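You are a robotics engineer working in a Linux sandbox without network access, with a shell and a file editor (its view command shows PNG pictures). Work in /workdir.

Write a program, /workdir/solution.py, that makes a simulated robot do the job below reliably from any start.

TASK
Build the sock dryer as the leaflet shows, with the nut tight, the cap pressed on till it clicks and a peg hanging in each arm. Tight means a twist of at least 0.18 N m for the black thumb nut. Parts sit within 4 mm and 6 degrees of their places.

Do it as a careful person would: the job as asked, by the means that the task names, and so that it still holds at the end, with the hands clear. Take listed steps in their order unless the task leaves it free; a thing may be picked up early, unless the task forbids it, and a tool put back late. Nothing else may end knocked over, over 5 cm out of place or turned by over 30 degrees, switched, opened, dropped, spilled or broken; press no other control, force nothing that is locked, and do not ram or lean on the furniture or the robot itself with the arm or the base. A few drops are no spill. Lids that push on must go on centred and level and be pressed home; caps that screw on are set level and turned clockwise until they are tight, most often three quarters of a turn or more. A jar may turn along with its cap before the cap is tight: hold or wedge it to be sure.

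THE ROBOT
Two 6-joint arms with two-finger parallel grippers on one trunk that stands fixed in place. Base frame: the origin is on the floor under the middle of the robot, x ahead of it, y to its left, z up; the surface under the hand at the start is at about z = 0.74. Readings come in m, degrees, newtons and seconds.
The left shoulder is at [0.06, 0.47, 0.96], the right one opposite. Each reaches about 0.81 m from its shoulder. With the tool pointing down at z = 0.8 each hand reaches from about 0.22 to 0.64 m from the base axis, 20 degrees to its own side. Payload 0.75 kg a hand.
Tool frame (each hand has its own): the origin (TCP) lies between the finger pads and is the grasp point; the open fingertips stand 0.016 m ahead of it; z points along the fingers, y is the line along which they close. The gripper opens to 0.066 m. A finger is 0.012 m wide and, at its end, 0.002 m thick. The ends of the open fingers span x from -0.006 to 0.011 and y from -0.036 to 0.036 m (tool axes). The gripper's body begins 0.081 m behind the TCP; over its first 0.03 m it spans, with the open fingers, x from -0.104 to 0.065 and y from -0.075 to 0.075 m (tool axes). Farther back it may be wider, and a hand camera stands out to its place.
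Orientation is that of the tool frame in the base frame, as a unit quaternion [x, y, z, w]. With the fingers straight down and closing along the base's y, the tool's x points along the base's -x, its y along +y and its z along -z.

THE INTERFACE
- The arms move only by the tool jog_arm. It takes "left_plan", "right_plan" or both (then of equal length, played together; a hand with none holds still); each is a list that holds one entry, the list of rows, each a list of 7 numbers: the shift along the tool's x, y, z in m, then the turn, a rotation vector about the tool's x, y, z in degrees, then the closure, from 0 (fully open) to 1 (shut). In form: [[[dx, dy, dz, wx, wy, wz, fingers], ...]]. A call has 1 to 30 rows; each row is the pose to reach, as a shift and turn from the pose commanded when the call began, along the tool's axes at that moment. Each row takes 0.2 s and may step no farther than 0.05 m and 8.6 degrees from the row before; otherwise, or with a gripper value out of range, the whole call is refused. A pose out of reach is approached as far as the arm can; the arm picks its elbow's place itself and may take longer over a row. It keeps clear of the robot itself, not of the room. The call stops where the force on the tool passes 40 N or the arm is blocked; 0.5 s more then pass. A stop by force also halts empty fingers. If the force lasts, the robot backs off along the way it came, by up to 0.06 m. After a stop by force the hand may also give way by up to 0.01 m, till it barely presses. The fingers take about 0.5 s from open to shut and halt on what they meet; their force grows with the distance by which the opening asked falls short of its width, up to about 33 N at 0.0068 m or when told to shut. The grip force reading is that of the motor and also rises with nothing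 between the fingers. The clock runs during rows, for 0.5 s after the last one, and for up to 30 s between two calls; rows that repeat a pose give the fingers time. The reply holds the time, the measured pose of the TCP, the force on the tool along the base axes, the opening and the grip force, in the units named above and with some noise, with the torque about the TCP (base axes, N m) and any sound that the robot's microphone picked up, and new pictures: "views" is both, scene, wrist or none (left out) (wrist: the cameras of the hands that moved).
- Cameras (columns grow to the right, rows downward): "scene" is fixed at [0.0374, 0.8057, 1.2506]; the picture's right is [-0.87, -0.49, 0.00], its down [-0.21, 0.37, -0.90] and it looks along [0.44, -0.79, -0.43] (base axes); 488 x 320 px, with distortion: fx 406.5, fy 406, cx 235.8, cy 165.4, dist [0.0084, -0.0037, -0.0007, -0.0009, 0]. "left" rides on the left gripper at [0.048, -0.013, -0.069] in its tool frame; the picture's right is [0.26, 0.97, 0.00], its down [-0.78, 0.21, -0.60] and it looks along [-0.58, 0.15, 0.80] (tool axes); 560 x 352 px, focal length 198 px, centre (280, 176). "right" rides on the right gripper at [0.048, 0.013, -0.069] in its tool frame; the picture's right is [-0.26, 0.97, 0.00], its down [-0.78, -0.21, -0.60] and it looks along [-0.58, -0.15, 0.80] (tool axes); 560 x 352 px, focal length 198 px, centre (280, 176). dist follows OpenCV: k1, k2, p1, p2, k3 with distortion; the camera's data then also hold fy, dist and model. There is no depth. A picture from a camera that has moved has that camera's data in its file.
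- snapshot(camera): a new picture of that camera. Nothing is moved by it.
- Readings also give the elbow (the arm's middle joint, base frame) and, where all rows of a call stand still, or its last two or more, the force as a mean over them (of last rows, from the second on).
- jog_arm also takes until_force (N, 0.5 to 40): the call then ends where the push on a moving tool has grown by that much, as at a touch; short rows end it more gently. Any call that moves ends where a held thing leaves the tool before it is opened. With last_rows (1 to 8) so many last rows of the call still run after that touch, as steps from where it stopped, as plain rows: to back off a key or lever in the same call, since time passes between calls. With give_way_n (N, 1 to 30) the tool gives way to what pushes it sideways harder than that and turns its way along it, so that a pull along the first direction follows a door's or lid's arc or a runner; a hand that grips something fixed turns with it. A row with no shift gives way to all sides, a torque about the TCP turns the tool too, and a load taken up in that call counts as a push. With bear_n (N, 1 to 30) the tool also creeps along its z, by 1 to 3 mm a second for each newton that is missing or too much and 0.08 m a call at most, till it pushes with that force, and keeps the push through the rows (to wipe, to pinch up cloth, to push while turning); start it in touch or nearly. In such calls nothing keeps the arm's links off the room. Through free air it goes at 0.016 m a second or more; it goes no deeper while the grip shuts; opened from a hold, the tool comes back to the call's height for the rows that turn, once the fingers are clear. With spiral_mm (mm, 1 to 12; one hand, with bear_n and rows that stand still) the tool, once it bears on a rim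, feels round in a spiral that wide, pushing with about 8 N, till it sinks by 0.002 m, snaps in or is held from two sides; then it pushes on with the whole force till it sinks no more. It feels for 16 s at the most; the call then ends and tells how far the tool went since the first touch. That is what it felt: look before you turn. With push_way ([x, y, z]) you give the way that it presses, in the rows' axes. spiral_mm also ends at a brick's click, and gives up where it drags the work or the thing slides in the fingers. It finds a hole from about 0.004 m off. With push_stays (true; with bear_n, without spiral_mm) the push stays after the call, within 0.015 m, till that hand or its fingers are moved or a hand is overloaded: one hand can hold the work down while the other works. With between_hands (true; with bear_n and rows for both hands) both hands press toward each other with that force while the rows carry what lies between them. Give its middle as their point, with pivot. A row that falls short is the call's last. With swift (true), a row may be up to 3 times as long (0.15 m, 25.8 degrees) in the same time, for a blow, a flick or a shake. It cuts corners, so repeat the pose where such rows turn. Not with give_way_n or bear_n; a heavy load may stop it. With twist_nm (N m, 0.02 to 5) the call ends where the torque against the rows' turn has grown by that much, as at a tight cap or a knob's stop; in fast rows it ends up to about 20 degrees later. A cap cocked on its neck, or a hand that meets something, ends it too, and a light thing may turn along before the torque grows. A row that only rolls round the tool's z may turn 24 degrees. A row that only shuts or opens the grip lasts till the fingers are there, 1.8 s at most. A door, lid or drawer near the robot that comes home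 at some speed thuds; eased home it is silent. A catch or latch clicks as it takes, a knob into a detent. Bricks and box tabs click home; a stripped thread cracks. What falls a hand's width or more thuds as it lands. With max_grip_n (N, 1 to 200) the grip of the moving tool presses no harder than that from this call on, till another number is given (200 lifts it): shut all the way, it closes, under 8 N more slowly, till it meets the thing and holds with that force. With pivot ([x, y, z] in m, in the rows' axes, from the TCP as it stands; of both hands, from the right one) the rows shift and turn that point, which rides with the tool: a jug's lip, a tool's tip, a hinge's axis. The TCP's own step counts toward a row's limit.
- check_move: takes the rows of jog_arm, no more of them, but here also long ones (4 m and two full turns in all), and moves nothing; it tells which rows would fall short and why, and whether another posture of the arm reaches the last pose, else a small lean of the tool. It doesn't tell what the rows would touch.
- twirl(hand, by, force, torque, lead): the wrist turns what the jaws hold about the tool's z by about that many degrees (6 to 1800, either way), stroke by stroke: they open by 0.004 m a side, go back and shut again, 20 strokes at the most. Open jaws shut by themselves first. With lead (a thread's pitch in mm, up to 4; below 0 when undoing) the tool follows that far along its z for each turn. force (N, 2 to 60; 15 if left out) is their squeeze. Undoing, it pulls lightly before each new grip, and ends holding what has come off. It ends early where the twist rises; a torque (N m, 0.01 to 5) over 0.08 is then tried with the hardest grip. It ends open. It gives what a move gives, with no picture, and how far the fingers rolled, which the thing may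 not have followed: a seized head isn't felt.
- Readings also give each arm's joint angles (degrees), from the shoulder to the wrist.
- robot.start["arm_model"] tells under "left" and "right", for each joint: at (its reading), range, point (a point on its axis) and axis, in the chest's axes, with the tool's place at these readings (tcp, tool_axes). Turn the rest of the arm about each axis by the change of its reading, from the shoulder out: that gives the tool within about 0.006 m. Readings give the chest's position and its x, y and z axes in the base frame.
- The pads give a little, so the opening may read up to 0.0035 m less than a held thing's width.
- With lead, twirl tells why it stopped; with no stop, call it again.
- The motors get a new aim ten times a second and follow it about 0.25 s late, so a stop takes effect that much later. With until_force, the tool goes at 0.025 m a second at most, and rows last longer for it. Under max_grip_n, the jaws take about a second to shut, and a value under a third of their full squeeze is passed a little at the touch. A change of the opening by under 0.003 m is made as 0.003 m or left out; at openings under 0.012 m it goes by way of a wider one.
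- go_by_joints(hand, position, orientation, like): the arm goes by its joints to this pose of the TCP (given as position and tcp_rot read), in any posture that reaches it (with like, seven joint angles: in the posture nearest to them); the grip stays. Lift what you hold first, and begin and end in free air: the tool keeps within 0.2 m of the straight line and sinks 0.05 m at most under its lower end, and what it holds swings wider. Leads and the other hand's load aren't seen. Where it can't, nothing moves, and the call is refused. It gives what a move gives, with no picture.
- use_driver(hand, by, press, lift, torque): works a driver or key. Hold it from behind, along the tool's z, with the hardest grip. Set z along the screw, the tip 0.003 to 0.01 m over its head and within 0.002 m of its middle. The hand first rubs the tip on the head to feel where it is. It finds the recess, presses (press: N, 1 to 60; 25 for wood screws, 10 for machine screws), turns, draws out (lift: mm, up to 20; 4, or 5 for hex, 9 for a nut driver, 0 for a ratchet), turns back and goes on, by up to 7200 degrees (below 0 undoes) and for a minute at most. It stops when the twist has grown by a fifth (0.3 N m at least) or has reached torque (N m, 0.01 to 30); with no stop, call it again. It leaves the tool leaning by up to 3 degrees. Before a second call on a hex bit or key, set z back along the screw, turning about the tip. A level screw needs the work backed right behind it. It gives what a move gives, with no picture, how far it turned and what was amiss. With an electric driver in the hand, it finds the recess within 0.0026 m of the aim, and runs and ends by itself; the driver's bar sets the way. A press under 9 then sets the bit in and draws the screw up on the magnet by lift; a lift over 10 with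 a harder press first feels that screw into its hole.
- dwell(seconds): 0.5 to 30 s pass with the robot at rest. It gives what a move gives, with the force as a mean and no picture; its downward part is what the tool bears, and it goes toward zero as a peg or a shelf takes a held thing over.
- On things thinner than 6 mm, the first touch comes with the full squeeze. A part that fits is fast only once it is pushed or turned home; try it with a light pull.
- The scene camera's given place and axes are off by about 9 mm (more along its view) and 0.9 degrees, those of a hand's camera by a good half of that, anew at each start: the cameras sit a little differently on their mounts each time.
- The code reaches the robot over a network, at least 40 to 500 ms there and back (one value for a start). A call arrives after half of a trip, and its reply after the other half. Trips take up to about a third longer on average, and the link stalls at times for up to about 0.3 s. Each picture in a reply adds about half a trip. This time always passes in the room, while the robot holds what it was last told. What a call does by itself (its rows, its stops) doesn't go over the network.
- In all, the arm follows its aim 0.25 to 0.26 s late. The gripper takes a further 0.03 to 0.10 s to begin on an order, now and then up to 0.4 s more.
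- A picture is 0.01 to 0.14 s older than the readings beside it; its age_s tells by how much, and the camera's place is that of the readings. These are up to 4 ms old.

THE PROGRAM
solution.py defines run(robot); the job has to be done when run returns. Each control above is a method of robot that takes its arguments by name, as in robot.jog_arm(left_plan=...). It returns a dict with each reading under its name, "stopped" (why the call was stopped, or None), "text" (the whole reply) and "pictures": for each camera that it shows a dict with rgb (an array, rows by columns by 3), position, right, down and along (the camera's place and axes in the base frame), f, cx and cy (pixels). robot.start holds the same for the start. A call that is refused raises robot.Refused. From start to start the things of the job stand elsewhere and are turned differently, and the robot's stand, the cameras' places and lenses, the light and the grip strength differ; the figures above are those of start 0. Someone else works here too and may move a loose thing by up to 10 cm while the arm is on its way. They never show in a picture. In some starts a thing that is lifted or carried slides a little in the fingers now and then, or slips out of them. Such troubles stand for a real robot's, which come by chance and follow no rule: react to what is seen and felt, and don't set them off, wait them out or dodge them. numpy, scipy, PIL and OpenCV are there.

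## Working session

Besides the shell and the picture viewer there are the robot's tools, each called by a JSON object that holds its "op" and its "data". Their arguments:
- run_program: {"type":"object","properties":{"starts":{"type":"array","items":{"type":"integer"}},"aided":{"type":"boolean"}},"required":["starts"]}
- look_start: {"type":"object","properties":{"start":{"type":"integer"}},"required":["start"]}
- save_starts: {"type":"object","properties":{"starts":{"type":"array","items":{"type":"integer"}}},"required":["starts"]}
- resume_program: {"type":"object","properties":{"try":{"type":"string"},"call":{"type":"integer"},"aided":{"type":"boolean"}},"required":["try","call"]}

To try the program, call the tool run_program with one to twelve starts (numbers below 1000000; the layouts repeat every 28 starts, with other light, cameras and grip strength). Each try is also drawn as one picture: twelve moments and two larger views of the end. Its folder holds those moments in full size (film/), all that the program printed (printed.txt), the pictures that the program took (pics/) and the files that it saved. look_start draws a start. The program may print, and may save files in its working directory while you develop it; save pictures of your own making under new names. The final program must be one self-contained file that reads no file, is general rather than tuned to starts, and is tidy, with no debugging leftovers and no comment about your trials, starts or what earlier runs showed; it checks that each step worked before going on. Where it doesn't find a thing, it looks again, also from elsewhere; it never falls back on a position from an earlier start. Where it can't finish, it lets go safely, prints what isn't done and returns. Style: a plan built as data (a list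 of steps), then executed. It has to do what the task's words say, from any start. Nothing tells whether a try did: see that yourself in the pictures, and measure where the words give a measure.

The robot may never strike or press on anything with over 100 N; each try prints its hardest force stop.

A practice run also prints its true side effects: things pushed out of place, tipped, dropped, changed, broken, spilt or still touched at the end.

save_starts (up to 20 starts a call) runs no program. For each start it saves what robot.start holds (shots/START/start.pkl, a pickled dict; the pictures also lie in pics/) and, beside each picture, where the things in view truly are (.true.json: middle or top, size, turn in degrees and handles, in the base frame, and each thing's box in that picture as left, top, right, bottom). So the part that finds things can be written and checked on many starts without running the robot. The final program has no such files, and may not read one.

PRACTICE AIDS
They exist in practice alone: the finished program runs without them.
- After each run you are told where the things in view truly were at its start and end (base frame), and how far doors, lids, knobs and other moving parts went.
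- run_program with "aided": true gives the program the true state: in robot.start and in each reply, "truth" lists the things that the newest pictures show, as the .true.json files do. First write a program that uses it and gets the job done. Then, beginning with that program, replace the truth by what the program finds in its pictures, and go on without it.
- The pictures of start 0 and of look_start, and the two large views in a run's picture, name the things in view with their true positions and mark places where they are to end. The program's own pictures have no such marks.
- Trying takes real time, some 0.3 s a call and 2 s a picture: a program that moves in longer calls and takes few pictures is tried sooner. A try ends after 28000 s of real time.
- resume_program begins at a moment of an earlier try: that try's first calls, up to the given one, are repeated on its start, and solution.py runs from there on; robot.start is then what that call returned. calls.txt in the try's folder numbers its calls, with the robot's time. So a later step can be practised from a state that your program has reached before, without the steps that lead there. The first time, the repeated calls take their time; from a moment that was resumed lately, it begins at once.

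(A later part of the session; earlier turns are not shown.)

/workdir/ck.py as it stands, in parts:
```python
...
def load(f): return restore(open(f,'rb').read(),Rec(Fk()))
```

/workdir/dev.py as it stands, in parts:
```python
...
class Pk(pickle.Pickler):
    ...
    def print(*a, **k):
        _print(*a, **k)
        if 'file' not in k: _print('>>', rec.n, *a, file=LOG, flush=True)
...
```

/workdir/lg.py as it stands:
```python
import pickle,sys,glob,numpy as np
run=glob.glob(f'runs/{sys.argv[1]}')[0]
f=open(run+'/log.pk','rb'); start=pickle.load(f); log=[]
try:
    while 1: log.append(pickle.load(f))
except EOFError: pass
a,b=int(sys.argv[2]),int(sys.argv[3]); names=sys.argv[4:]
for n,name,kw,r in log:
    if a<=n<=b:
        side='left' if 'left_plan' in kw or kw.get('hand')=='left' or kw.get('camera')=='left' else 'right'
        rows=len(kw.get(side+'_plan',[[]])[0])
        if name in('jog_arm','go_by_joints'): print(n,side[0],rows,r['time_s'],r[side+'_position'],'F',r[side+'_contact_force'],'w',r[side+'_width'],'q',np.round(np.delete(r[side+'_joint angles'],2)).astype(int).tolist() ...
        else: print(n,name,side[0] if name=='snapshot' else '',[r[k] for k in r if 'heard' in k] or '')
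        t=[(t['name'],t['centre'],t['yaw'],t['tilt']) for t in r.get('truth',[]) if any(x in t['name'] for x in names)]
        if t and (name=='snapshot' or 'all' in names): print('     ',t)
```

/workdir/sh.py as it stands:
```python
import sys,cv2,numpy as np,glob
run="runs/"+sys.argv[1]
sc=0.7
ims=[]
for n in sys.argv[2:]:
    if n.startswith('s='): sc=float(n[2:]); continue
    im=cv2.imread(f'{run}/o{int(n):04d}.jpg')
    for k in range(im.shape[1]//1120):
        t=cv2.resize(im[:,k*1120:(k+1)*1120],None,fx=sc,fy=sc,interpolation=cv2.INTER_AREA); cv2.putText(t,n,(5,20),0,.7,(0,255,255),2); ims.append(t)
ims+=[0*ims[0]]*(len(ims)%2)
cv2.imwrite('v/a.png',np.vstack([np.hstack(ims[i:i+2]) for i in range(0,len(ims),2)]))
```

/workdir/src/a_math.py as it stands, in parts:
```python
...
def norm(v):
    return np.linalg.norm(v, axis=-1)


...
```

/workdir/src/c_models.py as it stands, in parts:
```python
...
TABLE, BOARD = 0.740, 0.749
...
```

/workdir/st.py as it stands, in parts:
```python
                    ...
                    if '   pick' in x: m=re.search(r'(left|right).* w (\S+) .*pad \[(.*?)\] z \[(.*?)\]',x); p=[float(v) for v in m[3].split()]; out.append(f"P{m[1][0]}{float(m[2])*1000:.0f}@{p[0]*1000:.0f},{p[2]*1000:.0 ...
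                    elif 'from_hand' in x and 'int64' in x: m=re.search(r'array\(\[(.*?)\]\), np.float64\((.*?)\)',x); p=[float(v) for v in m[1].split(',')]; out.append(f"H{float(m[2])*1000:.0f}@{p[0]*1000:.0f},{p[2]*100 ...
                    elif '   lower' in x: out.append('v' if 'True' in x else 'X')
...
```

```bash
cd /workdir; grep -v "wind" runs/030_start17/trace.txt | awk '/CK 15/{f=1} f' | cut -c1-200 | sed 's/np.float64//g;s/array//g' | head -40; python3 lg.py 030_start17 1338 1358 peg | cut -c1-330
```

```text
CK 15 call 1337 t 2155 02:10:57
   pick 5.5s right {} skew 0 w 0.022 0.033 part [ 0.617 -0.443  0.789] pad [-0.    -0.     0.027] z [ 0.33  0.62 -0.71] q [ -10.   42.   83.   53.   55. -108.]
   sight 1342 peg 0.85 [-0.2  0.5  0.2 -1.6 -1.  83.7] stand 0.41 [-0.6  2.6  1.6] r 1.9 0.1s
   pick 6.0s right {} skew 0 w 0.022 0.033 part [ 0.616 -0.254  0.789] pad [0.    0.    0.027] z [ 0.88  0.4  -0.24] q [ 21.  44. 108.  -8. -47.   3.]
   NOTE 1343 right hand out of reach, approached as far as the arm can row 11 (row 11: the arm can't take that pose from this posture; short by 0.017 m and 2.0 degrees)
>> 1343 peg 2: the right arm was stopped
   pick 5.8s right {} skew 0 w 0.022 0.033 part [ 0.616 -0.254  0.789] pad [0.    0.    0.027] z [ 0.88  0.4  -0.24] q [ 21.  44. 108.  -8. -47.   3.]
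   sight 1347 peg 0.76 [-1.6  3.3  0.3 -0.5 -0.5  6.2] stand 0.00 [1.  2.3 1.8] r 2.0 0.3s
   take 1353 right True 0.022 0.0215 [ 0.4 -0.8 -0.2  0.2 -0.1  0.3]
   from_hand 0.0s right (0, (([  17.,   48.,   64.,   84.,   55., -105.]), (0.919)))
   STOP 1355 jog_arm stopped in row 16 (right hand): the held thing left the tool; the commanded pose is now the measured one
   NOTE 1355 heard thud
>> 1355 peg 2: the peg slipped out of the right hand
   sight 1371  stand 0.71 [ 1.3 -2.7  1.7] r 1.6 0.1s
   sight 1371  stand 0.00 [ 1.3 -2.7  1.7] r 2.1 0.0s
   sight 1371  stand 0.69 [-1.6  2.3  3.8] r 1.8 0.4s
   sight 1371  stand 0.84 [-2.8  2.4  4.2] r 2.7 0.1s
   gather 1371 4 missing ['peg']
   pick 5.0s right {} skew 0 w 0.022 0.033 part [ 0.617 -0.396  0.789] pad [-0.     0.     0.027] z [-0.05  0.7  -0.71] q [-6. 58. 53. 41. 83. 67.]
   sight 1374 peg 0.83 [ 0.1  0.7 -0.5 -2.1  1.1 -2.6] stand 0.00 [-2.8  2.4  4.2] r 2.9 0.2s
   take 1382 right True 0.022 0.0216 [-1.3 -1.4  2.2  0.4 -0.1 -0.2]
   from_hand 0.0s right (0, (([ 25.,  41.,  59.,  28.,  44., 135.]), (0.919)))
   sight 1389 peg 0.75 [-0.2 -0.6  0.  -1.3 -1.3 -0.4] stand 0.61 [-1.4  2.1  4.9] r 1.8 l 1.2 0.7s
   sight 1396 peg 0.76 [-1.  -0.2 -0.4 -0.4  0.5 91.2] stand 0.71 [-1.9  1.8  5.4] r 1.2 l 0.3 0.6s
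>> 1396 peg 2: the peg has shifted in the hand
   from_hand 0.2s right (0, (([  17.,   52.,   49., -122.,  -61.,  -90.]), (0.919)))
   sight 1405 peg 0.69 [-1.   1.1 -1.   2.4  0.5  0.5] stand 0.66 [-1.3  1.5  4.2] r 1.0 l 1.2 0.6s
>> 1405 peg 2: the right arm cannot reach that far
   from_hand 0.0s right (0, (([ 23.,  44.,  55.,  34.,  51., 127.]), (0.921)))
   sight 1415 peg 0.79 [ 0.2 -0.3  0.5 -2.1 -1.   4.2] stand 0.68 [-1.3  1.9  3.3] r 1.1 l 0.8 0.6s
   sight 1422 peg 0.81 [ 0.   0.2  0.3 -0.5 -0.4  3.2] stand 0.68 [-1.4  1.9  2.9] r 0.6 l 0.7 0.2s
   lower 1439 True [-1.9 -0.4 48. ] [1.6 0.2 7.1]
   sight 1442 peg 0.76 [-0.4  0.8 -0.   0.5  0.5  2.8] stand 0.73 [-1.8  2.2  2.5] r 0.8 l 0.9 0.5s
   sight 1448 peg 0.87 [-0.7 -0.4  0.3  0.7  0.9  5.7] stand 0.68 [-0.9  3.   2. ] r 0.9 l 0.7 0.3s
   accept True [ 1.3 -1.3  0.7] 1.1 0.87
CK 16 call 1448 t 2373 02:14:13
   pick 8.4s right {} skew 0 w 0.022 0.033 part [ 0.616 -0.349  0.789] pad [0.    0.    0.027] z [ 0.01  0.7  -0.71] q [  -1.   54.   60.   44.   75. -109.]
   sight 1455 peg 0.83 [ 0.3  0.5 -0.  -0.2 -2.3  1.1] stand 0.74 [-0.7  2.   2.2] r 1.6 0.2s
   take 1462 right True 0.022 0.0216 [-0.5  0.2 -0.  -0.1 -0.1 -0. ]
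   from_hand 0.1s right (0, (([ 46.,  45.,  52.,   6.,  41., -13.]), (0.919)))
1338 r 2 2156.2 [0.6072, -0.0555, 1.0008] F [4.9, 2.3, -0.9] w 0.0656 q [28, 42, 56, 53, 43, -69]  
1339 l 30 2168.3 [0.308, 0.3578, 1.0673] F [2.1, -1.8, 1.2] w 0.066 q [26, -16, 105, -3, 91, 22]  
1340 r 15 2172.2 [0.5911, -0.4673, 0.8642] F [1.4, -0.4, -0.9] w 0.0656 q [-14, 37, 84, 49, 60, -106]  
1341 dwell  
1342 snapshot r 
      [('peg dish', [0.538, -0.078, 0.79], -136.0, 0), ('hanging peg', [0.61, -0.254, 0.789], -90.0, 0), ('hanging peg', [0.61, -0.301, 0.789], -90.0, 0), ('hanging peg', [0.61, -0.348, 0.789], -90.0, 0), ('hanging peg', [0.609, -0.394, 0.789], -83.0, 0), ('hanging peg', [0.61, -0.442, 0.789], -90.0, 0), ('hanging peg', [0.632, 
1343 r 21 2182.7 [0.6242, -0.4047, 0.8769] F [1.0, 0.1, 0.4] w 0.0656 q [6, 27, 103, 27, 2, -68]  
1344 r 0 2189.4 [0.6245, -0.4023, 0.8772] F [-2.2, 0.9, -0.1] w 0.0656 q [7, 27, 103, 26, 2, -67]  
1345 r 15 2193.0 [0.5572, -0.2547, 0.8441] F [0.3, 0.2, 1.2] w 0.0656 q [21, 36, 119, -9, -50, 3]  
1346 dwell  
1347 snapshot r 
      [('peg dish', [0.538, -0.078, 0.79], -136.0, 0), ('hanging peg', [0.61, -0.254, 0.789], -90.0, 0), ('hanging peg', [0.61, -0.301, 0.789], -90.0, 0), ('hanging peg', [0.61, -0.348, 0.789], -90.0, 0), ('hanging peg', [0.609, -0.394, 0.789], -83.0, 0), ('hanging peg', [0.61, -0.442, 0.789], -90.0, 0), ('hanging peg', [0.632, 
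1348 r 1 2195.5 [0.5569, -0.2546, 0.8432] F [-0.7, -0.8, 1.7] w 0.0326 q [21, 36, 119, -9, -50, 3]  
1349 r 5 2197.1 [0.5748, -0.25, 0.8303] F [-1.5, 0.0, 1.7] w 0.0326 q [18, 40, 114, -21, -50, 8]  
1350 r 2 2198.1 [0.5751, -0.2522, 0.828] F [1.8, -0.7, -2.6] w 0.0326 q [17, 40, 114, -21, -50, 8]  
1351 r 4 2199.5 [0.5939, -0.243, 0.8184] F [-1.6, -1.1, 1.6] w 0.0326 q [18, 44, 108, -20, -48, 8]  
1352 r 1 2200.4 [0.5947, -0.2432, 0.8185] F [-2.0, -2.4, 1.6] w 0.0215 q [18, 44, 108, -20, -48, 8]  
1353 dwell  
1354 r 9 2203.9 [0.5948, -0.2428, 0.8753] F [2.5, 1.0, -3.0] w 0.0215 q [18, 35, 110, -23, -41, 12]  
1355 r 24 2207.8 [0.6731, -0.2401, 1.0068] F [1.6, 0.5, -0.8] w 0.0 q [15, 30, 76, 54, 24, -62] stopped in row 16 (right hand): the held thing left the tool; the commanded pose is now the measured one ['thud']
1356 r 0 2208.6 [0.6739, -0.2412, 1.0061] F [0.1, -1.2, -0.6] w 0.0 q [15, 30, 76, 53, 24, -60]  
1357 r 1 2209.6 [0.6743, -0.2414, 1.0065] F [-0.1, -0.2, 0.3] w 0.012 q [15, 30, 76, 53, 24, -61]  
1358 r 30 2216.4 [0.6575, -0.2793, 0.865] F [-4.0, -1.3, 0.1] w 0.012 q [16, 44, 64, 8, 45, 139]  
```

```bash
cd /workdir; grep -v "wind" runs/030_start12/trace.txt | awk '/CK 13/{f=1} f' | grep -v "sight [0-9]*  stand" | cut -c1-200 | sed 's/np.float64//g;s/array//g' | head -60; python3 lg.py 030_start12 1075 1330 cap | grep "mast cap" | cut -c1-130 | uniq -c
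```

```text
CK 13 call 1077 t 1998 02:10:03
   pick 5.6s right {} skew 0 w 0.017 0.033 part [ 0.618 -0.319  0.759] pad [ 0.    -0.    -0.002] z [ 0.18 -0.02 -0.98] q [  16.   52.   65.   -3.   55. -160.]
   sight 1081 cap 0.22 [-1.6  6.4  0.2 -1.9  0.5  6.7] stand 0.00 [ 1.1  1.8 -0.8] r 2.0 0.3s
>> 1081 cap: the cap is not where it was
   gather 1094 4 cap:0.73@[ 0.592 -0.335  0.759] up 1.0 missing []
   pick 9.9s right {'daring': True} skew 0 w 0.017 0.024 part [ 0.592 -0.335  0.759] pad [ 0.003 -0.001  0.001] z [-0.18  0.03 -0.98] q [  12.   62.   43.    6.   86. -166.]
   sight 1098 cap 0.74 [ 1.1 -0.6  0.2 -1.8  0.3 -0.1] stand 0.44 [1.9 0.  0.2] r 1.8 0.3s
   take 1106 right True 0.017 0.0167 [ 0.3 -2.6  0.1  0.1  0.2 -0.5]
   STOP 1107 jog_arm stopped in row 8 (right hand): the held thing left the tool; the commanded pose is now the measured one
>> 1107 cap: the cap slipped out of the right hand
   gather 1124 4 cap:0.66@[ 0.584 -0.334  0.759] up 1.0 missing []
>> 1124 cap: no cap can be taken
   gather 1169 14 cap:0.69@[ 0.586 -0.337  0.766] up 1.0 missing []
>> 1169 cap: no cap can be taken
   gather 1217 14 cap:0.68@[ 0.585 -0.332  0.768] up 1.0 missing []
>> 1217 cap: no cap can be taken
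   gather 1263 14 cap:0.64@[ 0.585 -0.333  0.762] up -1.0 missing []
   pick 13.0s right {'daring': True} skew 0 w 0.017 0.032 part [ 0.585 -0.333  0.762] pad [ 0.004 -0.001 -0.002] z [-0.2  -0.01 -0.98] q [  13.   61.   45.    4.   87. -168.]
   sight 1267 cap 0.71 [  5.5   1.4   0.8  -0.6   3.3 -12.4] stand 0.00 [0.6 2.2 0.7] r 1.3 0.2s
   pick 12.1s right {'daring': True} skew 0 w 0.017 0.026 part [ 0.59  -0.335  0.761] pad [ 0.003  0.001 -0.003] z [-0.21 -0.   -0.98] q [  12.   64.   38.    5.   92. -161.]
   sight 1270 cap 0.73 [ 0.   0.8 -0.2  0.8  0.   0.9] stand 0.50 [-0.2  1.7  0.8] r 0.8 0.3s
   take 1277 right True 0.017 0.0163 [-0.7 -0.7 -0.   0.  -0.2  0.1]
   from_hand 2.2s right None
>> 1282 cap: the cap needs a new grip
   gather 1298 4 cap:0.65@[ 0.346 -0.092  0.754] up 0.0 missing []
   pick 23.5s right {'daring': True} skew 1 w 0.017 0.031 part [ 0.346 -0.092  0.754] pad [-0.     0.003 -0.002] z [ 0.18  0.16 -0.97] q [ 53.  34. 103.  -5.  33. 112.]
   sight 1301 cap 0.68 [ 1.6  1.2  0.5  1.  -1.7  0.2] stand 0.76 [-2.9  5.   3.6] r 3.0 0.8s
   take 1310 right True 0.017 0.0171 [-1.5 -0.6  0.9  0.  -0.4  0.2]
   from_hand 0.1s right (0, (([ 65.,  47.,  70., -99.,  66., 116.]), (0.973)))
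   sight 1316 cap 0.51 [-0.2 -5.6  0.9  3.7 -1.  -2.1] stand 0.66 [-0.4  4.7  3.7] r 5.1 l 2.5 0.5s
   sight 1321 cap 0.55 [ 2.6  1.9 -2.3 -3.7  1.6  1.7] stand 0.46 [0.4 6.2 4.3] r 3.2 l 2.3 0.6s
   sight 1325 cap 0.52 [-0.9 -2.7  0.1  0.2 -0.  -0.1] stand 0.33 [2.  6.  5.8] r 2.9 l 1.7 0.9s
>> 1330 cap: the cap needs a new grip
CK 14 call 1330 t 2708 02:19:57
>> 1330 FAILED 14 cap
```

```bash
cd /workdir; grep -v "wind" runs/030_start22/trace.txt | awk '/CK 09/{f=1} f' | grep -v "sight [0-9]*  stand" | cut -c1-200 | sed 's/np.float64//g;s/array//g' | head -90; ls runs/030_start22 | grep -v "^[so][0-9]" | tr '\n' ' '
```

```text
CK 09 call 594 t 912 01:40:28
   pick 27.8s left {'daring': True} skew 25 w 0.0129 0.046 part [0.58  0.2   0.759] pad [ 0.04  -0.013  0.01 ] z [-0.03 -0.32 -0.95] q [-18.  49.  67. -22.  60.  99.]
   sight 600 arm 0.68 [ 1.6 -1.6 -0.1  3.2  0.2 -0.6] stand 0.83 [-2.6  3.   0.6] l 0.5 0.3s
   take 606 left False 0.0129 0.0 [-0.8  0.4 -2.  -0.3 -0.1 -0.4]
>> 606 arm 6: the arm is not between the fingers
   gather 623 4 arm:0.72@[0.577 0.202 0.759] up -0.0 missing []
   pick 24.8s left {'daring': True} skew 21 w 0.0129 0.043 part [0.577 0.202 0.759] pad [ 0.045 -0.011  0.01 ] z [-0.05 -0.27 -0.96] q [-18.  51.  65. -19.  63.  97.]
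   sight 627 arm 0.72 [ 1.3 -1.1 -0.2  1.6 -0.1 -1.1] stand 0.84 [-2.2  3.1  1. ] l 0.6 0.3s
   take 634 left False 0.0129 0.0 [ 0.4 -0.6  0.   0.1  0.  -0. ]
>> 634 arm 6: the arm is not between the fingers
   gather 649 4 arm:0.66@[0.575 0.202 0.759] up 0.0 missing []
   pick 30.5s left {'daring': True} skew 3 w 0.0129 0.028 part [0.575 0.202 0.759] pad [ 0.04  -0.014  0.01 ] z [-0.03 -0.34 -0.94] q [-16.  50.  67. -23.  60. -93.]
   sight 652 arm 0.70 [  0.1  -2.2  18.5 178.4  -2.1  -0.5] stand 0.00 [-1.7  1.7  0. ] l 0.7 0.3s
   pick 1.6s left {} skew 30 w 0.0129 0.05 part [0.557 0.202 0.761] pad [0.041 0.009 0.01 ] z [ 0.2   0.31 -0.93] q [ -32.   53.   61.   23.   67. -101.]
   sight 655 arm 0.84 [-2.6  0.8 -1.4 -0.8  0.2 -0.5] stand 0.00 [-1.7  1.7  0. ] l 1.2 0.1s
   take 660 left False 0.0129 0.0 [ 0.2 -0.1 -0.2  0.   0.1  0.1]
>> 660 arm 6: the arm is not between the fingers
   gather 675 4 missing ['arm']
   gather 720 18 missing ['arm']
   gather 758 29 missing ['arm']
>> 758 arm 6: no arm can be taken
   gather 806 14 missing ['arm']
   gather 842 25 missing ['arm']
>> 842 arm 6: no arm can be taken
   gather 887 14 arm:0.71@[0.577 0.202 0.759] up -0.1 missing []
   pick 20.4s left {'daring': True} skew 2 w 0.0129 0.022 part [0.577 0.202 0.759] pad [ 0.043 -0.011  0.01 ] z [ 0.02 -0.28 -0.96] q [-19.  48.  69. 161. -59. -93.]
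   sight 892 arm 0.56 [-2.3 -2.1 -5.4 -2.4  1.6 -2.9] stand 0.85 [-1.1 -0.9 -1.9] l 2.5 0.6s
   take 899 left True 0.0129 0.0132 [-0.1  0.2 -0.6 -0.1 -0.1 -0.1]
   from_hand 0.0s left (0, (([-59.,  37., 105., -25., -56., -76.]), (0.916)))
   sight 906 arm 0.74 [ 3.7  0.4 -1.4  2.8 -1.7  4.4] stand 0.68 [-2.8 -0.8 -1.9] l 2.0 r 0.6 0.8s
   sight 912 arm 0.74 [ 0.3  0.7  1.  -0.9 -0.5  0.1] stand 0.71 [-2.4 -0.7 -1.6] l 1.9 r 0.2 1.2s
   lower 920 True [-0.1 -0.5 22.1] [-0.1 -0.8 -1.3]
   sight 923 arm 0.87 [-0.1 -0.4  0.7 -0.6  1.6  0.5] stand 0.72 [-2.  -0.7 -1.8] l 0.7 r 0.4 0.5s
   sight 929 arm 0.91 [ 0.  -0.8 -2.1 -1.2  3.1 -0.1] stand 0.75 [-1.6 -0.5 -1.5] l 1.3 r 0.9 0.5s
   accept True [0.2 0.7 1.2] 3.1 0.91
CK 10 call 929 t 1668 01:51:33
   pick 3.1s right {} skew 0 w 0.0542 0.066 part [ 0.559 -0.258  0.753] pad [-0.    -0.     0.005] z [ 0.77 -0.04 -0.64] q [ 34.  41. 106.  67. -30. -41.]
   sight 935 disc 0.88 [ 0.4  0.5 -0.2  0.1 -0.2 -0. ] stand 0.00 [-1.6 -0.5 -1.5] r 1.9 0.1s
   take 940 right True 0.0542 0.0519 [ 0.2  0.8  0.   0.2  0.1 -0.3]
   from_hand 0.0s right (0, (([ 51.,  42.,  60., -34.,  34.,  43.]), (0.936)))
   sight 946 disc 0.77 [-1.1 -0.1  0.9 -0.9  0.7  0.4] stand 0.77 [-1.3 -0.2 -1.8] r 2.3 l 2.5 0.7s
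   sight 953 disc 0.84 [ 0.2 -0.4 -0.3  0.1 -0.3 -0.1] stand 0.81 [-1.1 -0.8 -2.1] r 1.0 l 0.6 0.4s
   lower 968 True [-0.4  0.2 44. ] [1.1 0.3 1.9]
   sight 971 disc 0.83 [-0.2 -0.2  0.3 -0.2 -0.1  0.1] stand 0.76 [-0.7 -1.1 -2.3] r 0.4 l 0.7 0.7s
   sight 977 disc 0.79 [ 0.3 -0.2  2.   0.1  0.3  1.9] stand 0.70 [-0.3 -1.5 -2.4] r 1.0 l 0.5 0.7s
   accept True [0.5 0.4 2. ] 0.3 0.79
CK 11 call 977 t 1743 01:52:44
   pick 1.3s right {} skew 0 w 0.0312 0.047 part [ 0.435 -0.212  0.757] pad [0.    0.    0.005] z [ 0.73  0.24 -0.64] q [ 44.  33. 129.  33. -35. -14.]
   sight 982 nut 0.10 [23.7  4.7  0.9  5.6  5.4 -1.6] stand 0.68 [-2.4 -1.5 -2.4] r 1.8 0.3s
>> 982 nut: the nut is not where it was
   gather 994 4 nut:0.90@[ 0.456 -0.273  0.757] up 1.0 missing []
   pick 1.1s right {} skew 0 w 0.0312 0.047 part [ 0.456 -0.273  0.757] pad [-0.     0.     0.005] z [-0.25  0.71 -0.66] q [   7.   45.   94. -129.  -67.   43.]
   sight 998 nut 0.81 [ 0.4 -1.2  0.2  0.7  0.9 -0. ] stand 0.67 [-1.6 -3.6 -2.5] r 0.7 0.2s
   take 1003 right True 0.0312 0.0304 [-0.4  0.8 -0.1 -0.4 -0.1 -0.2]
   from_hand 0.0s right (0, (([46., 38., 64.,  1., 28., -4.]), (0.957)))
   sight 1009 nut 0.75 [-0.8 -0.3  0.4  1.3 -0.7 -0.6] stand 0.73 [-0.7 -0.6 -3.1] r 3.1 l 2.4 0.6s
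   sight 1016 nut 0.77 [-0.2 -0.4  0.2  0.4 -0.  -0.1] stand 0.82 [-0.9 -0.8 -3.4] r 1.4 l 0.4 0.6s
   lower 1029 True [-1.6 -0.4 23.6] [-0.   0.   0.8]
   sight 1032 nut 0.70 [-0.8 -0.3 -0.   1.7 -0.  -0. ] stand 0.66 [-1.7 -1.3 -3.1] r 0.8 l 1.0 0.7s
   sight 1038 nut 0.81 [-0.5  0.5  0.4  1.9 -0.4  0.4] stand 0.70 [-2.  -1.8 -3.1] r 0.3 l 0.4 0.7s
   accept True [0.3 0.5 0.4] 2.0 0.81
CK 12 call 1038 t 1846 01:54:17
>> 1039 tighten the nut: no hand can swing round the nut
>> 1039 tighten the nut: no hand can swing round the nut
>> 1039 tighten the nut: no hand can swing round the nut
>> 1039 tighten the nut: no hand can swing round the nut
>> 1039 tighten the nut: no hand can swing round the nut
>> 1039 tighten the nut: no hand can swing round the nut
>> 1039 tighten the nut: no hand can swing round the nut
CK 13 call 1039 t 1848 01:54:28
>> 1039 FAILED 13 tighten the nut
calls.txt ck_00.pkl ck_01.pkl ck_02.pkl ck_03.pkl ck_04.pkl ck_05.pkl ck_06.pkl ck_07.pkl ck_08.pkl ck_09.pkl ck_10.pkl ck_11.pkl ck_12.pkl ck_13.pkl film film.png g0082.pkl g0623.pkl g0649.pkl g0675.pkl g0720.pkl g0758.pkl g0806.pkl g0842.pkl g0887.pkl g0994.pkl log.pk pics printed.txt solution.py trace.txt 
```

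```bash
cd /workdir; export OMP_NUM_THREADS=1 OPENBLAS_NUM_THREADS=1; python3 sh.py 030_start12 1316 1321 1325 s=0.7; cp v/a.png v/b.png; python3 sh.py 030_start22 600 627 652 655 892 s=0.7
```

```text
(no output)
```

View /workdir/v/b.png

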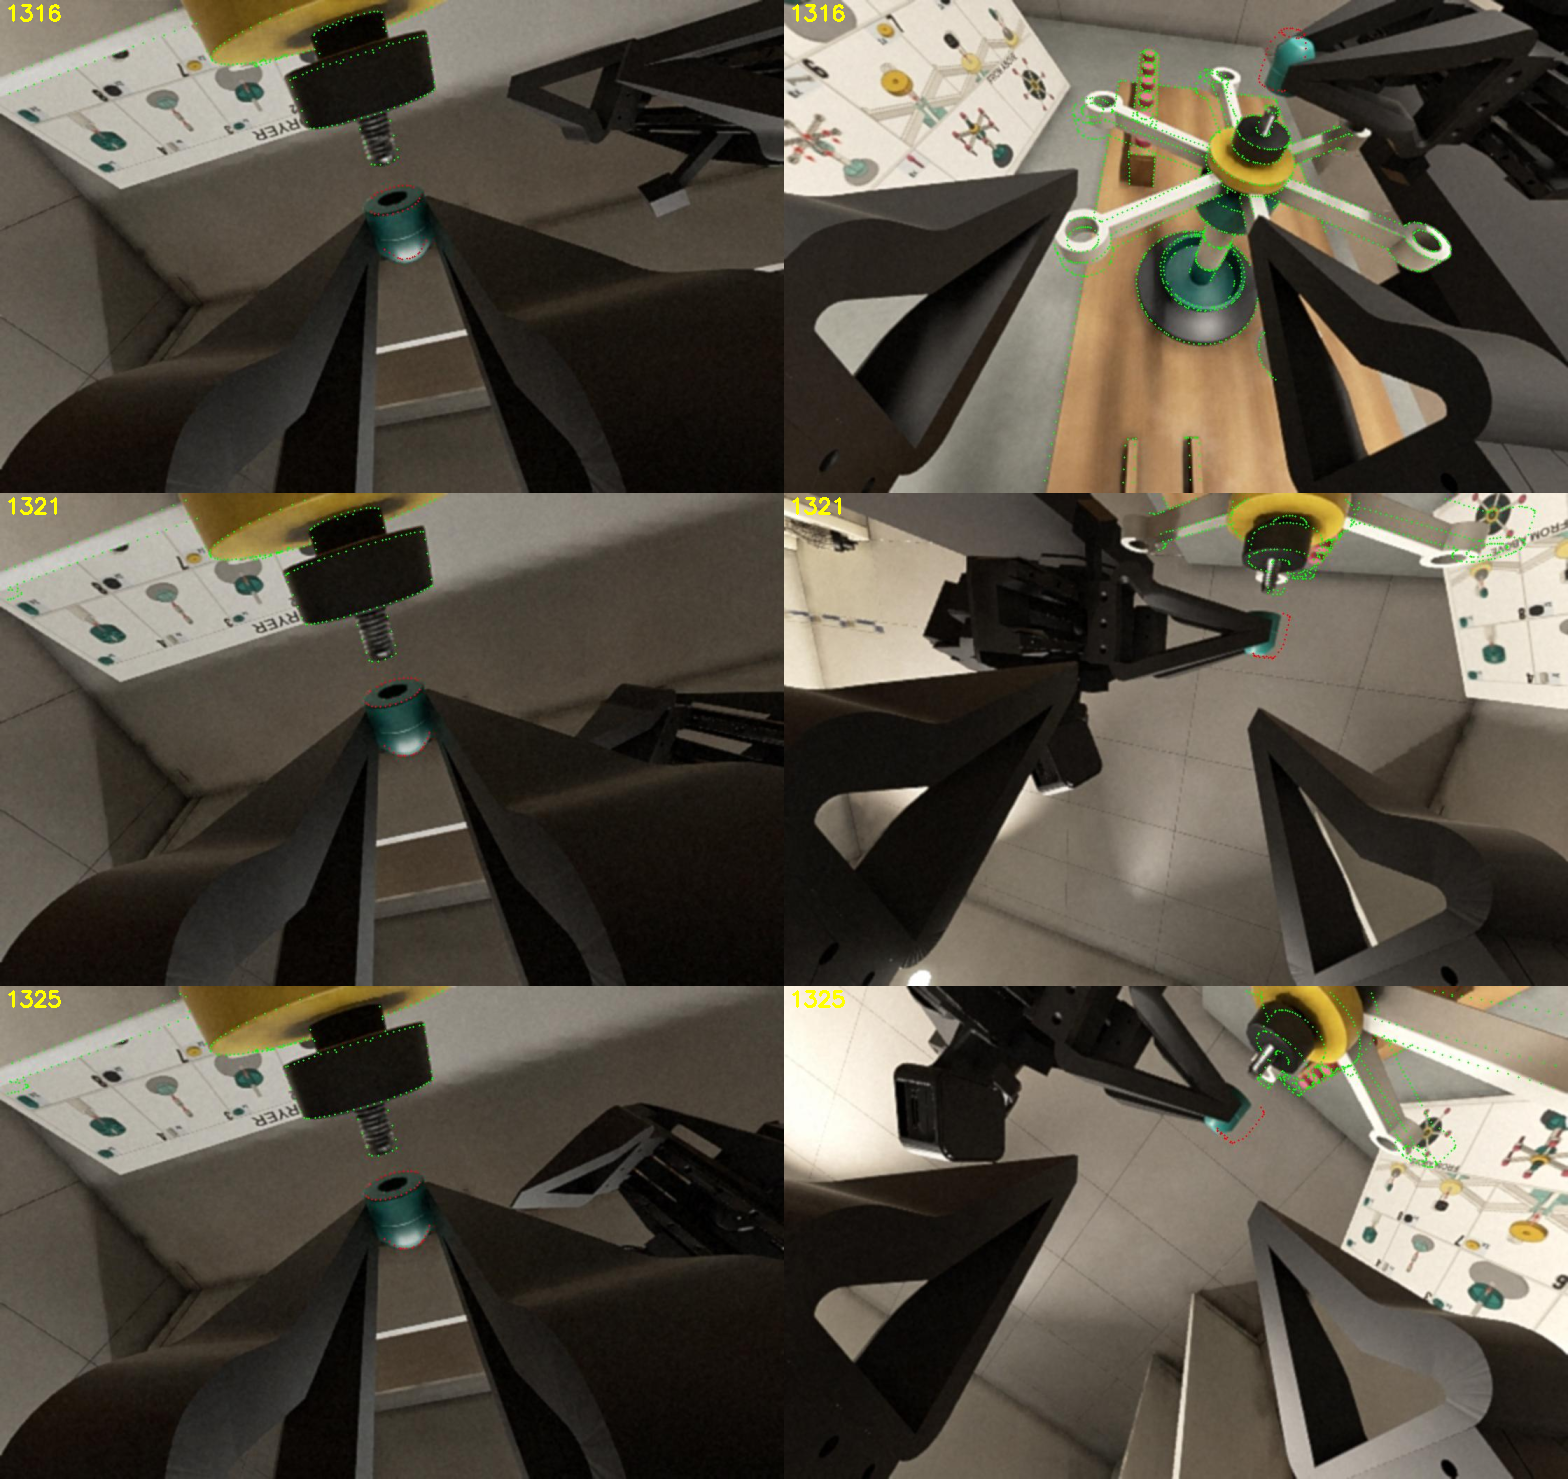

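View /workdir/v/a.png

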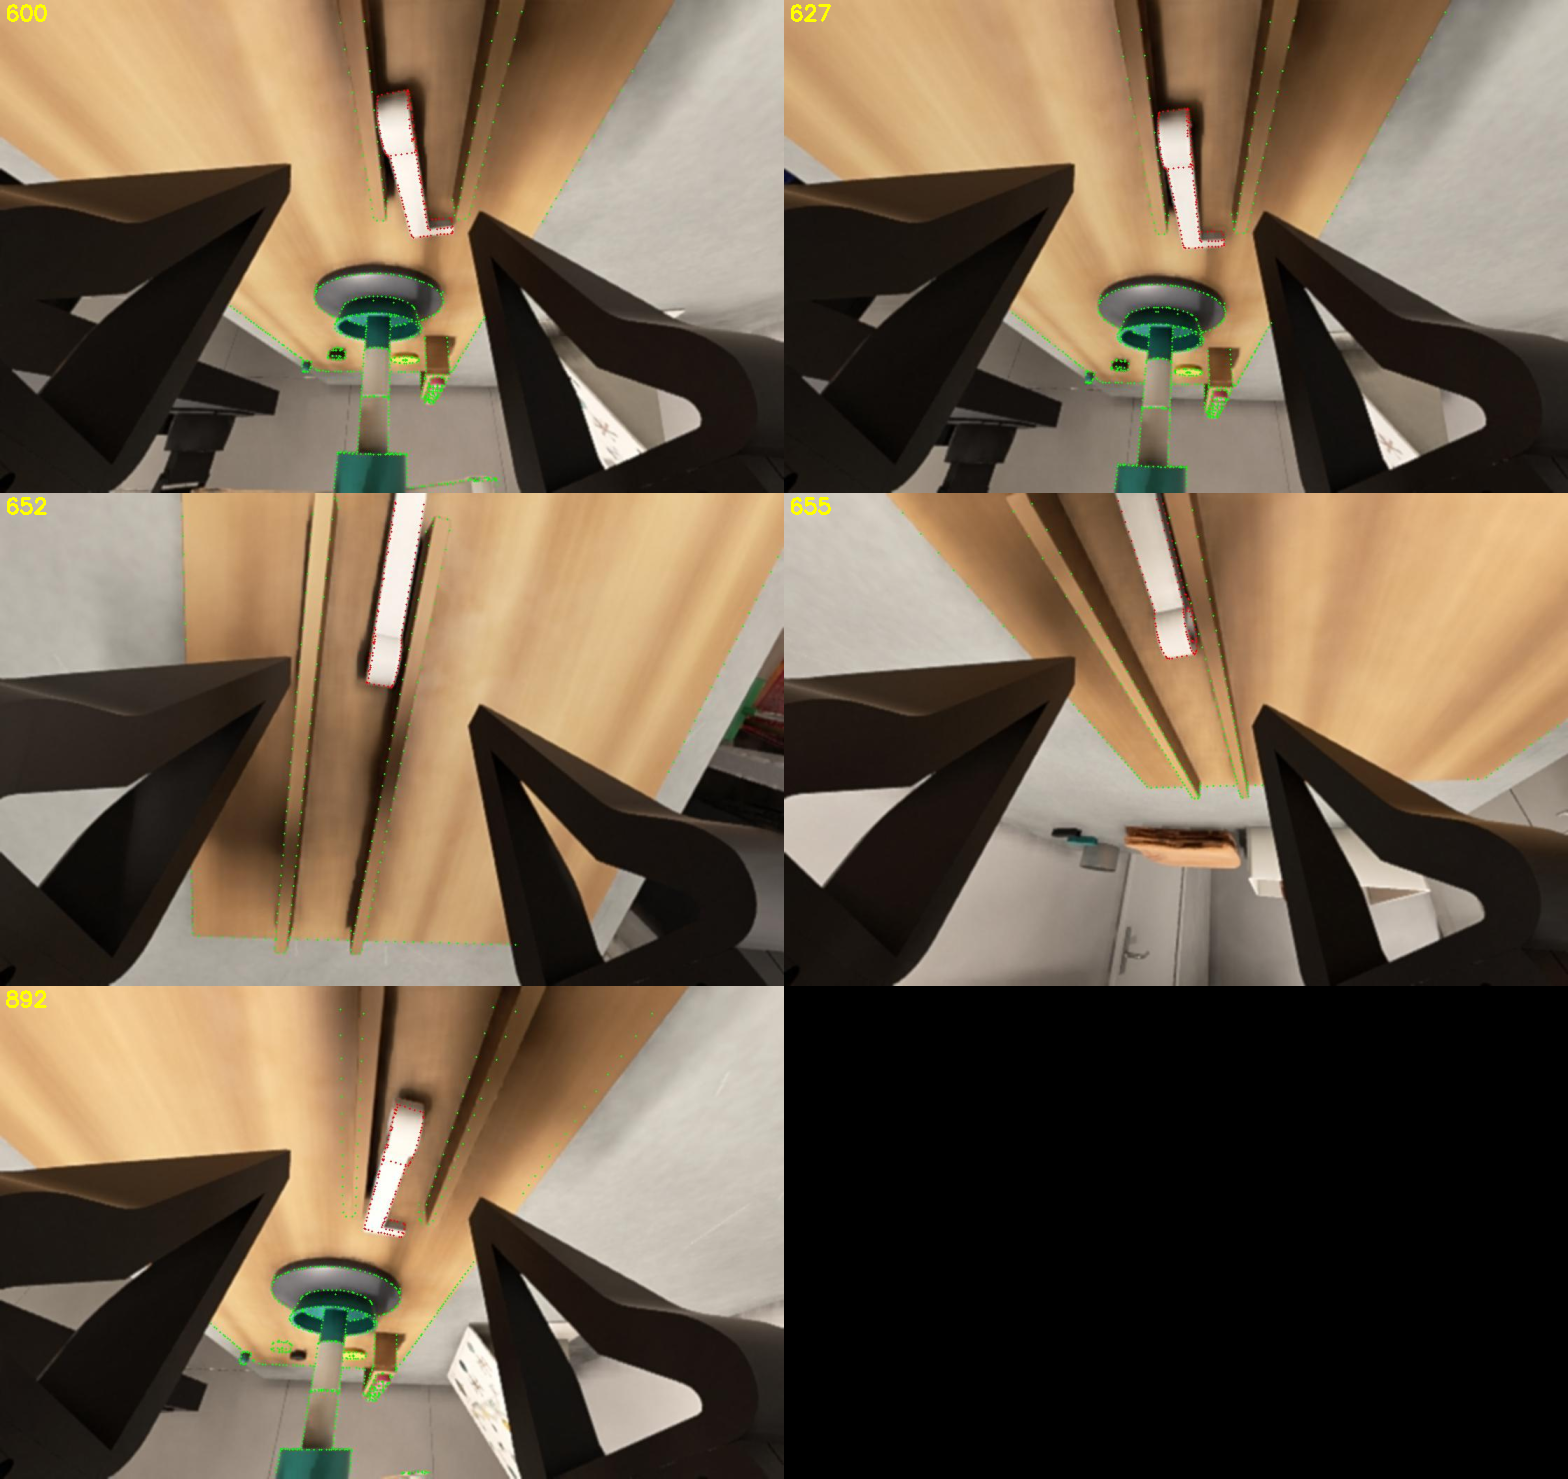

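```bash
cd /workdir; cat > bm.py <<'E'
import pickle,sys,glob,numpy as np
def logs(run):
    f=open(run+'/log.pk','rb'); start=pickle.load(f); log=[]
    try:
        while 1: log.append(pickle.load(f))
    except (EOFError,pickle.UnpicklingError): pass
    return start,log
for run in sorted(sum([glob.glob(f'runs/{a}*') for a in sys.argv[1:]],[])):
    start,log=logs(run); last={}; out=[]
    if len(sys.argv)==2 and run.endswith('t1'): print({t['name'] for n,_,_,r in log for t in r.get('truth',[])})
    for n,name,kw,r in log:
        for t in r.get('truth',[]):
            if any(k in t['name'] for k in ('board','tray','base','stand')):
                v=np.array([*t['centre'],t['yaw']/200]); o=last.setdefault(t['name'],v)
                if np.abs(v-o).max()>.0035: out.append(f"{n}:{t['name'][-5:]} {np.round((v-o)*[1000,1000,1000,200]).astype(int).tolist()}"); last[t['name']]=v
    print(run,*out)
E
python3 bm.py 030
```

```text
{'dryer hub', 'dryer arm', 'peg dish', 'hanging peg', 'mast sleeve'}
runs/030_start1
runs/030_start10
runs/030_start12
runs/030_start17
runs/030_start22
runs/030_start23
runs/030_start3
runs/030_start5
runs/030_start6
runs/030_start9
```

```bash
cd /workdir; cat > bm.py <<'E'
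import pickle,sys,glob,numpy as np
def logs(run):
    f=open(run+'/log.pk','rb'); start=pickle.load(f); log=[]
    try:
        while 1: log.append(pickle.load(f))
    except (EOFError,pickle.UnpicklingError): pass
    return start,log
for run in sorted(sum([glob.glob(f'runs/{a}*') for a in sys.argv[1:]],[])):
    start,log=logs(run); pegs=[]; dish=None; out=[]
    for n,name,kw,r in log:
        mv=[]
        for t in r.get('truth',[]):
            v=np.array(t['centre'])
            if t['name']=='hanging peg' and abs(v[2]-.789)<.0015:
                o=next((p for p in pegs if np.linalg.norm(p-v)<.022),None)
                if o is None: pegs.append(v)
                else: mv.append((o,v))
            if t['name']=='peg dish' and abs(v[2]-.79)<.002:
                if dish is None: dish=v
                if np.linalg.norm(v-dish)>.003: out.append(f"{n}:stand{np.round((v-dish)[:2]*1000).astype(int).tolist()}"); dish=v
        if len(mv)>1 and np.linalg.norm(d:=np.median([v-o for o,v in mv],0))>.0018:
            out.append(f"{n}:BOARD{np.round(d[:2]*1000).astype(int).tolist()}")
            for p in pegs: p+=d
    print(run,*out)
E
python3 bm.py 030
```

```text
runs/030_start1
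runs/030_start10 1132:stand[1, 3]
runs/030_start12 879:stand[-1, 3] 1002:stand[0, 3] 1007:BOARD[-2, 1] 1104:BOARD[-5, 0] 1107:stand[-4, 1] 1107:BOARD[-2, 0]
runs/030_start17 811:BOARD[-2, 0] 1208:stand[2, 2] 1440:BOARD[2, 1]
runs/030_start22 659:stand[4, -2] 659:BOARD[2, -1]
runs/030_start23 1076:stand[0, -3] 1217:BOARD[2, 0]
runs/030_start3 1274:stand[-2, -3]
runs/030_start5 744:stand[2, 2] 791:BOARD[1, 2] 818:stand[0, 3]
runs/030_start6
runs/030_start9 1452:BOARD[3, 1] 1621:stand[3, 2]
```

```bash
cd /workdir; export OMP_NUM_THREADS=1 OPENBLAS_NUM_THREADS=1; python3 lg.py 030_start12 1096 1108 | cut -c1-200; python3 lg.py 030_start22 653 662 | cut -c1-200;  python3 lg.py 030_start17 805 813 | cut -c1-200; python3 lg.py 030_start9 1448 1454 | cut -c1-200; python3 sh.py 030_start12 1081 1098 1267 s=0.7
```

```text
1096 r 24 2077.6 [0.5935, -0.3375, 0.8237] F [-2.6, -0.9, 0.4] w 0.0657 q [12, 61, 36, 5, 95, -166]  
1097 dwell  
1098 snapshot r 
1099 r 1 2080.9 [0.5935, -0.3384, 0.8236] F [-2.3, 0.6, 0.8] w 0.0239 q [12, 61, 36, 5, 95, -166]  
1100 r 5 2082.7 [0.5937, -0.3374, 0.7983] F [-1.5, 0.0, 0.9] w 0.0239 q [12, 64, 34, 4, 94, -165]  
1101 r 5 2084.6 [0.5913, -0.3391, 0.7795] F [3.5, -1.5, 6.0] w 0.0239 q [12, 64, 38, 4, 90, -166]  
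1102 r 2 2085.8 [0.5917, -0.3392, 0.7769] F [11.6, 0.7, 7.5] w 0.0239 q [12, 64, 39, 4, 89, -166]  
1103 r 2 2087.0 [0.5912, -0.3394, 0.7765] F [8.3, -0.2, 7.9] w 0.0239 q [12, 64, 39, 4, 89, -166]  
1104 r 2 2088.3 [0.5877, -0.3401, 0.7736] F [8.3, -0.7, 6.9] w 0.0239 q [12, 64, 39, 4, 90, -165]  
1105 r 1 2089.5 [0.5871, -0.3406, 0.773] F [4.7, -1.6, 6.6] w 0.0167 q [12, 64, 39, 4, 90, -165]  
1106 dwell  
1107 r 9 2093.3 [0.5822, -0.3364, 0.8235] F [1.2, 0.7, -0.9] w 0.0 q [13, 61, 36, 5, 98, -163] stopped in row 8 (right hand): the held thing left the tool; the commanded pose is now the measured one 
1108 r 0 2094.3 [0.5805, -0.334, 0.8242] F [0.5, -0.2, 0.9] w 0.0 q [13, 61, 36, 5, 98, -162]  
653 l 10 1102.0 [0.5588, 0.2281, 0.8313] F [-2.8, 1.1, 0.2] w 0.0655 q [33, 49, 60, -21, 72, 100]  
654 dwell  
655 snapshot l 
656 l 1 1104.3 [0.5589, 0.2281, 0.8314] F [-2.0, 1.5, 0.2] w 0.0495 q [33, 49, 60, -21, 72, 100]  
657 l 4 1105.8 [0.5606, 0.2334, 0.8089] F [0.2, -0.4, 0.6] w 0.0495 q [32, 50, 62, -22, 68, 101]  
658 l 5 1107.4 [0.5655, 0.2387, 0.7856] F [0.3, -0.3, 0.4] w 0.0495 q [32, 52, 63, -23, 65, 102]  
659 l 1 1108.4 [0.5687, 0.2403, 0.7906] F [-1.1, 1.1, 9.8] w 0.0 q [32, 52, 62, -23, 65, 102]  
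660 dwell  
661 l 1 1111.3 [0.569, 0.2399, 0.7908] F [1.1, -1.1, 0.3] w 0.012 q [32, 52, 63, -23, 65, 102]  
662 l 7 1113.3 [0.558, 0.2289, 0.8297] F [0.2, 0.0, -1.4] w 0.012 q [33, 48, 61, -21, 72, 100]  
805 snapshot r 
806 r 1 1296.0 [0.6516, -0.3535, 0.819] F [-4.7, -0.7, 0.6] w 0.0474 q [13, 54, 51, -7, 65, -158]  
807 r 5 1297.6 [0.6568, -0.355, 0.7957] F [1.8, 0.0, 1.7] w 0.0474 q [13, 58, 47, -8, 66, -159]  
808 r 5 1299.1 [0.6619, -0.355, 0.7749] F [-2.4, -0.2, 4.2] w 0.0473 q [13, 61, 46, -8, 64, -159]  
809 r 2 1300.1 [0.6622, -0.3547, 0.7733] F [8.9, 2.1, 9.2] w 0.0472 q [13, 61, 46, -8, 64, -160]  
810 r 3 1301.3 [0.662, -0.3548, 0.7733] F [7.0, 1.4, 7.0] w 0.0471 q [13, 61, 46, -8, 64, -160]  
811 r 3 1302.5 [0.66, -0.3557, 0.7732] F [2.2, -1.5, 6.4] w 0.0473 q [13, 61, 45, -8, 65, -159]  
812 r 1 1304.0 [0.6604, -0.358, 0.7719] F [3.0, -0.5, 6.6] w 0.0287 q [13, 61, 45, -8, 65, -158]  
813 dwell  
1448 r 5 2852.2 [0.5629, -0.3598, 0.8266] F [-7.8, -0.4, 4.9] w 0.0335 q [-3, 36, 98, 66, 48, 68]  
1449 r 2 2853.4 [0.5632, -0.3579, 0.8266] F [-9.7, -1.4, 7.3] w 0.0339 q [-3, 36, 98, 66, 48, 68]  
1450 r 2 2854.6 [0.5632, -0.3574, 0.8265] F [-7.4, -2.3, 8.0] w 0.0339 q [-3, 36, 98, 67, 48, 68]  
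1451 r 2 2855.8 [0.5632, -0.3576, 0.8264] F [-5.8, -3.1, 10.3] w 0.0339 q [-3, 36, 98, 67, 48, 67]  
1452 r 1 2857.4 [0.5652, -0.3597, 0.8272] F [-0.4, 0.2, 6.1] w 0.0215 q [-3, 36, 98, 68, 48, 68]  
1453 dwell  
1454 r 9 2861.2 [0.5657, -0.3604, 0.8815] F [-1.1, -0.8, -2.1] w 0.0215 q [-3, 29, 97, 61, 51, 78]  
```

```bash
cd /workdir; grep -v "wind" runs/030_start12/trace.txt | awk '/CK 13/{f=1} f' | grep "sight [0-9]*  stand" | cut -c1-100 | head -70 | paste - - 
```

```text
   sight 1094  stand 0.00 [ 1.1  1.8 -0.8] r 2.6 0.1s	   sight 1094  stand 0.61 [ 1.3  2.7 -0.8] r 2.2 0.1s
   sight 1094  stand 0.63 [0.4 1.2 0.1] r 2.8 0.2s	   sight 1094  stand 0.00 [0.4 1.2 0.1] r 3.0 0.1s
   sight 1124  stand 0.00 [1.9 0.  0.2] r 0.8 0.1s	   sight 1124  stand 0.65 [-2.6  1.3 -0.6] r 2.3 0.1s
   sight 1124  stand 0.00 [-2.6  1.3 -0.6] r 2.7 0.1s	   sight 1124  stand 0.00 [-2.6  1.3 -0.6] r 2.1 0.1s
   sight 1169  stand 0.00 [-2.6  1.3 -0.6] l 3.6 0.0s	   sight 1169  stand 0.00 [-2.6  1.3 -0.6] l 2.8 0.0s
   sight 1169  stand 0.00 [-2.6  1.3 -0.6] l 5.5 0.0s	   sight 1169  stand 0.75 [ 1.9  1.3 -0.6] l 3.7 0.1s
   sight 1169  stand 0.00 [ 1.9  1.3 -0.6] l 3.3 0.0s	   sight 1169  stand 0.27 [-0.8 -1.4 -1. ] l 2.1 0.1s
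   sight 1169  stand 0.00 [-0.8 -1.4 -1. ] l 3.9 0.0s	   sight 1169  stand 0.00 [-0.8 -1.4 -1. ] l 2.4 0.0s
   sight 1169  stand 0.80 [ 0.   1.9 -0. ] r 5.7 0.1s	   sight 1169  stand 0.00 [ 0.   1.9 -0. ] r 1.9 0.0s
   sight 1169  stand 0.00 [ 0.   1.9 -0. ] r 3.1 0.0s	   sight 1169  stand 0.00 [ 0.   1.9 -0. ] r 1.5 0.1s
   sight 1169  stand 0.00 [ 0.   1.9 -0. ] r 0.6 0.1s	   sight 1169  stand 0.00 [ 0.   1.9 -0. ] r 1.2 0.1s
   sight 1217  stand 0.81 [ 0.1  1.7 -0.2] l 3.5 0.1s	   sight 1217  stand 0.00 [ 0.1  1.7 -0.2] l 1.6 0.0s
   sight 1217  stand 0.00 [ 0.1  1.7 -0.2] l 2.8 0.0s	   sight 1217  stand 0.00 [ 0.1  1.7 -0.2] l 4.6 0.0s
   sight 1217  stand 0.80 [-2.2  2.6 -0.1] l 2.7 0.1s	   sight 1217  stand 0.73 [-3.5  2.7 -0.2] l 4.9 0.1s
   sight 1217  stand 0.00 [-3.5  2.7 -0.2] l 3.7 0.1s	   sight 1217  stand 0.88 [0.  2.3 0.3] l 2.7 0.1s
   sight 1217  stand 0.00 [0.  2.3 0.3] r 4.3 0.0s	   sight 1217  stand 0.00 [0.  2.3 0.3] r 5.3 0.0s
   sight 1217  stand 0.00 [0.  2.3 0.3] r 0.6 0.1s	   sight 1217  stand 0.00 [0.  2.3 0.3] r 1.7 0.1s
   sight 1217  stand 0.00 [0.  2.3 0.3] r 1.1 0.1s	   sight 1217  stand 0.00 [0.  2.3 0.3] r 2.0 0.1s
   sight 1263  stand 0.47 [-0.1  2.3  0.4] l 3.5 0.1s	   sight 1263  stand 0.78 [-0.   3.   0.4] l 3.0 0.1s
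   sight 1263  stand 0.00 [-0.   3.   0.4] l 3.3 0.0s	   sight 1263  stand 0.00 [-0.   3.   0.4] l 3.7 0.0s
   sight 1263  stand 0.00 [-0.   3.   0.4] l 1.9 0.0s	   sight 1263  stand 0.59 [0.7 1.6 0.6] l 3.9 0.0s
   sight 1263  stand 0.78 [1.2 1.5 0.5] l 3.7 0.0s	   sight 1263  stand 0.00 [1.2 1.5 0.5] l 2.5 0.0s
   sight 1263  stand 0.31 [0.6 2.2 0.7] r 4.0 0.0s	   sight 1263  stand 0.00 [0.6 2.2 0.7] r 2.6 0.1s
   sight 1263  stand 0.00 [0.6 2.2 0.7] r 2.4 0.0s	   sight 1263  stand 0.00 [0.6 2.2 0.7] r 0.6 0.1s
   sight 1263  stand 0.00 [0.6 2.2 0.7] r 1.7 0.1s	   sight 1263  stand 0.00 [0.6 2.2 0.7] r 5.0 0.1s
   sight 1298  stand 0.78 [-2.4  3.5  1.6] r 2.8 0.1s	   sight 1298  stand 0.79 [-1.1  3.9  2.8] r 5.2 0.2s
   sight 1298  stand 0.00 [-1.1  3.9  2.8] r 6.4 0.1s	   sight 1298  stand 0.50 [-1.8  3.7  3.1] r 0.3 0.1s
```

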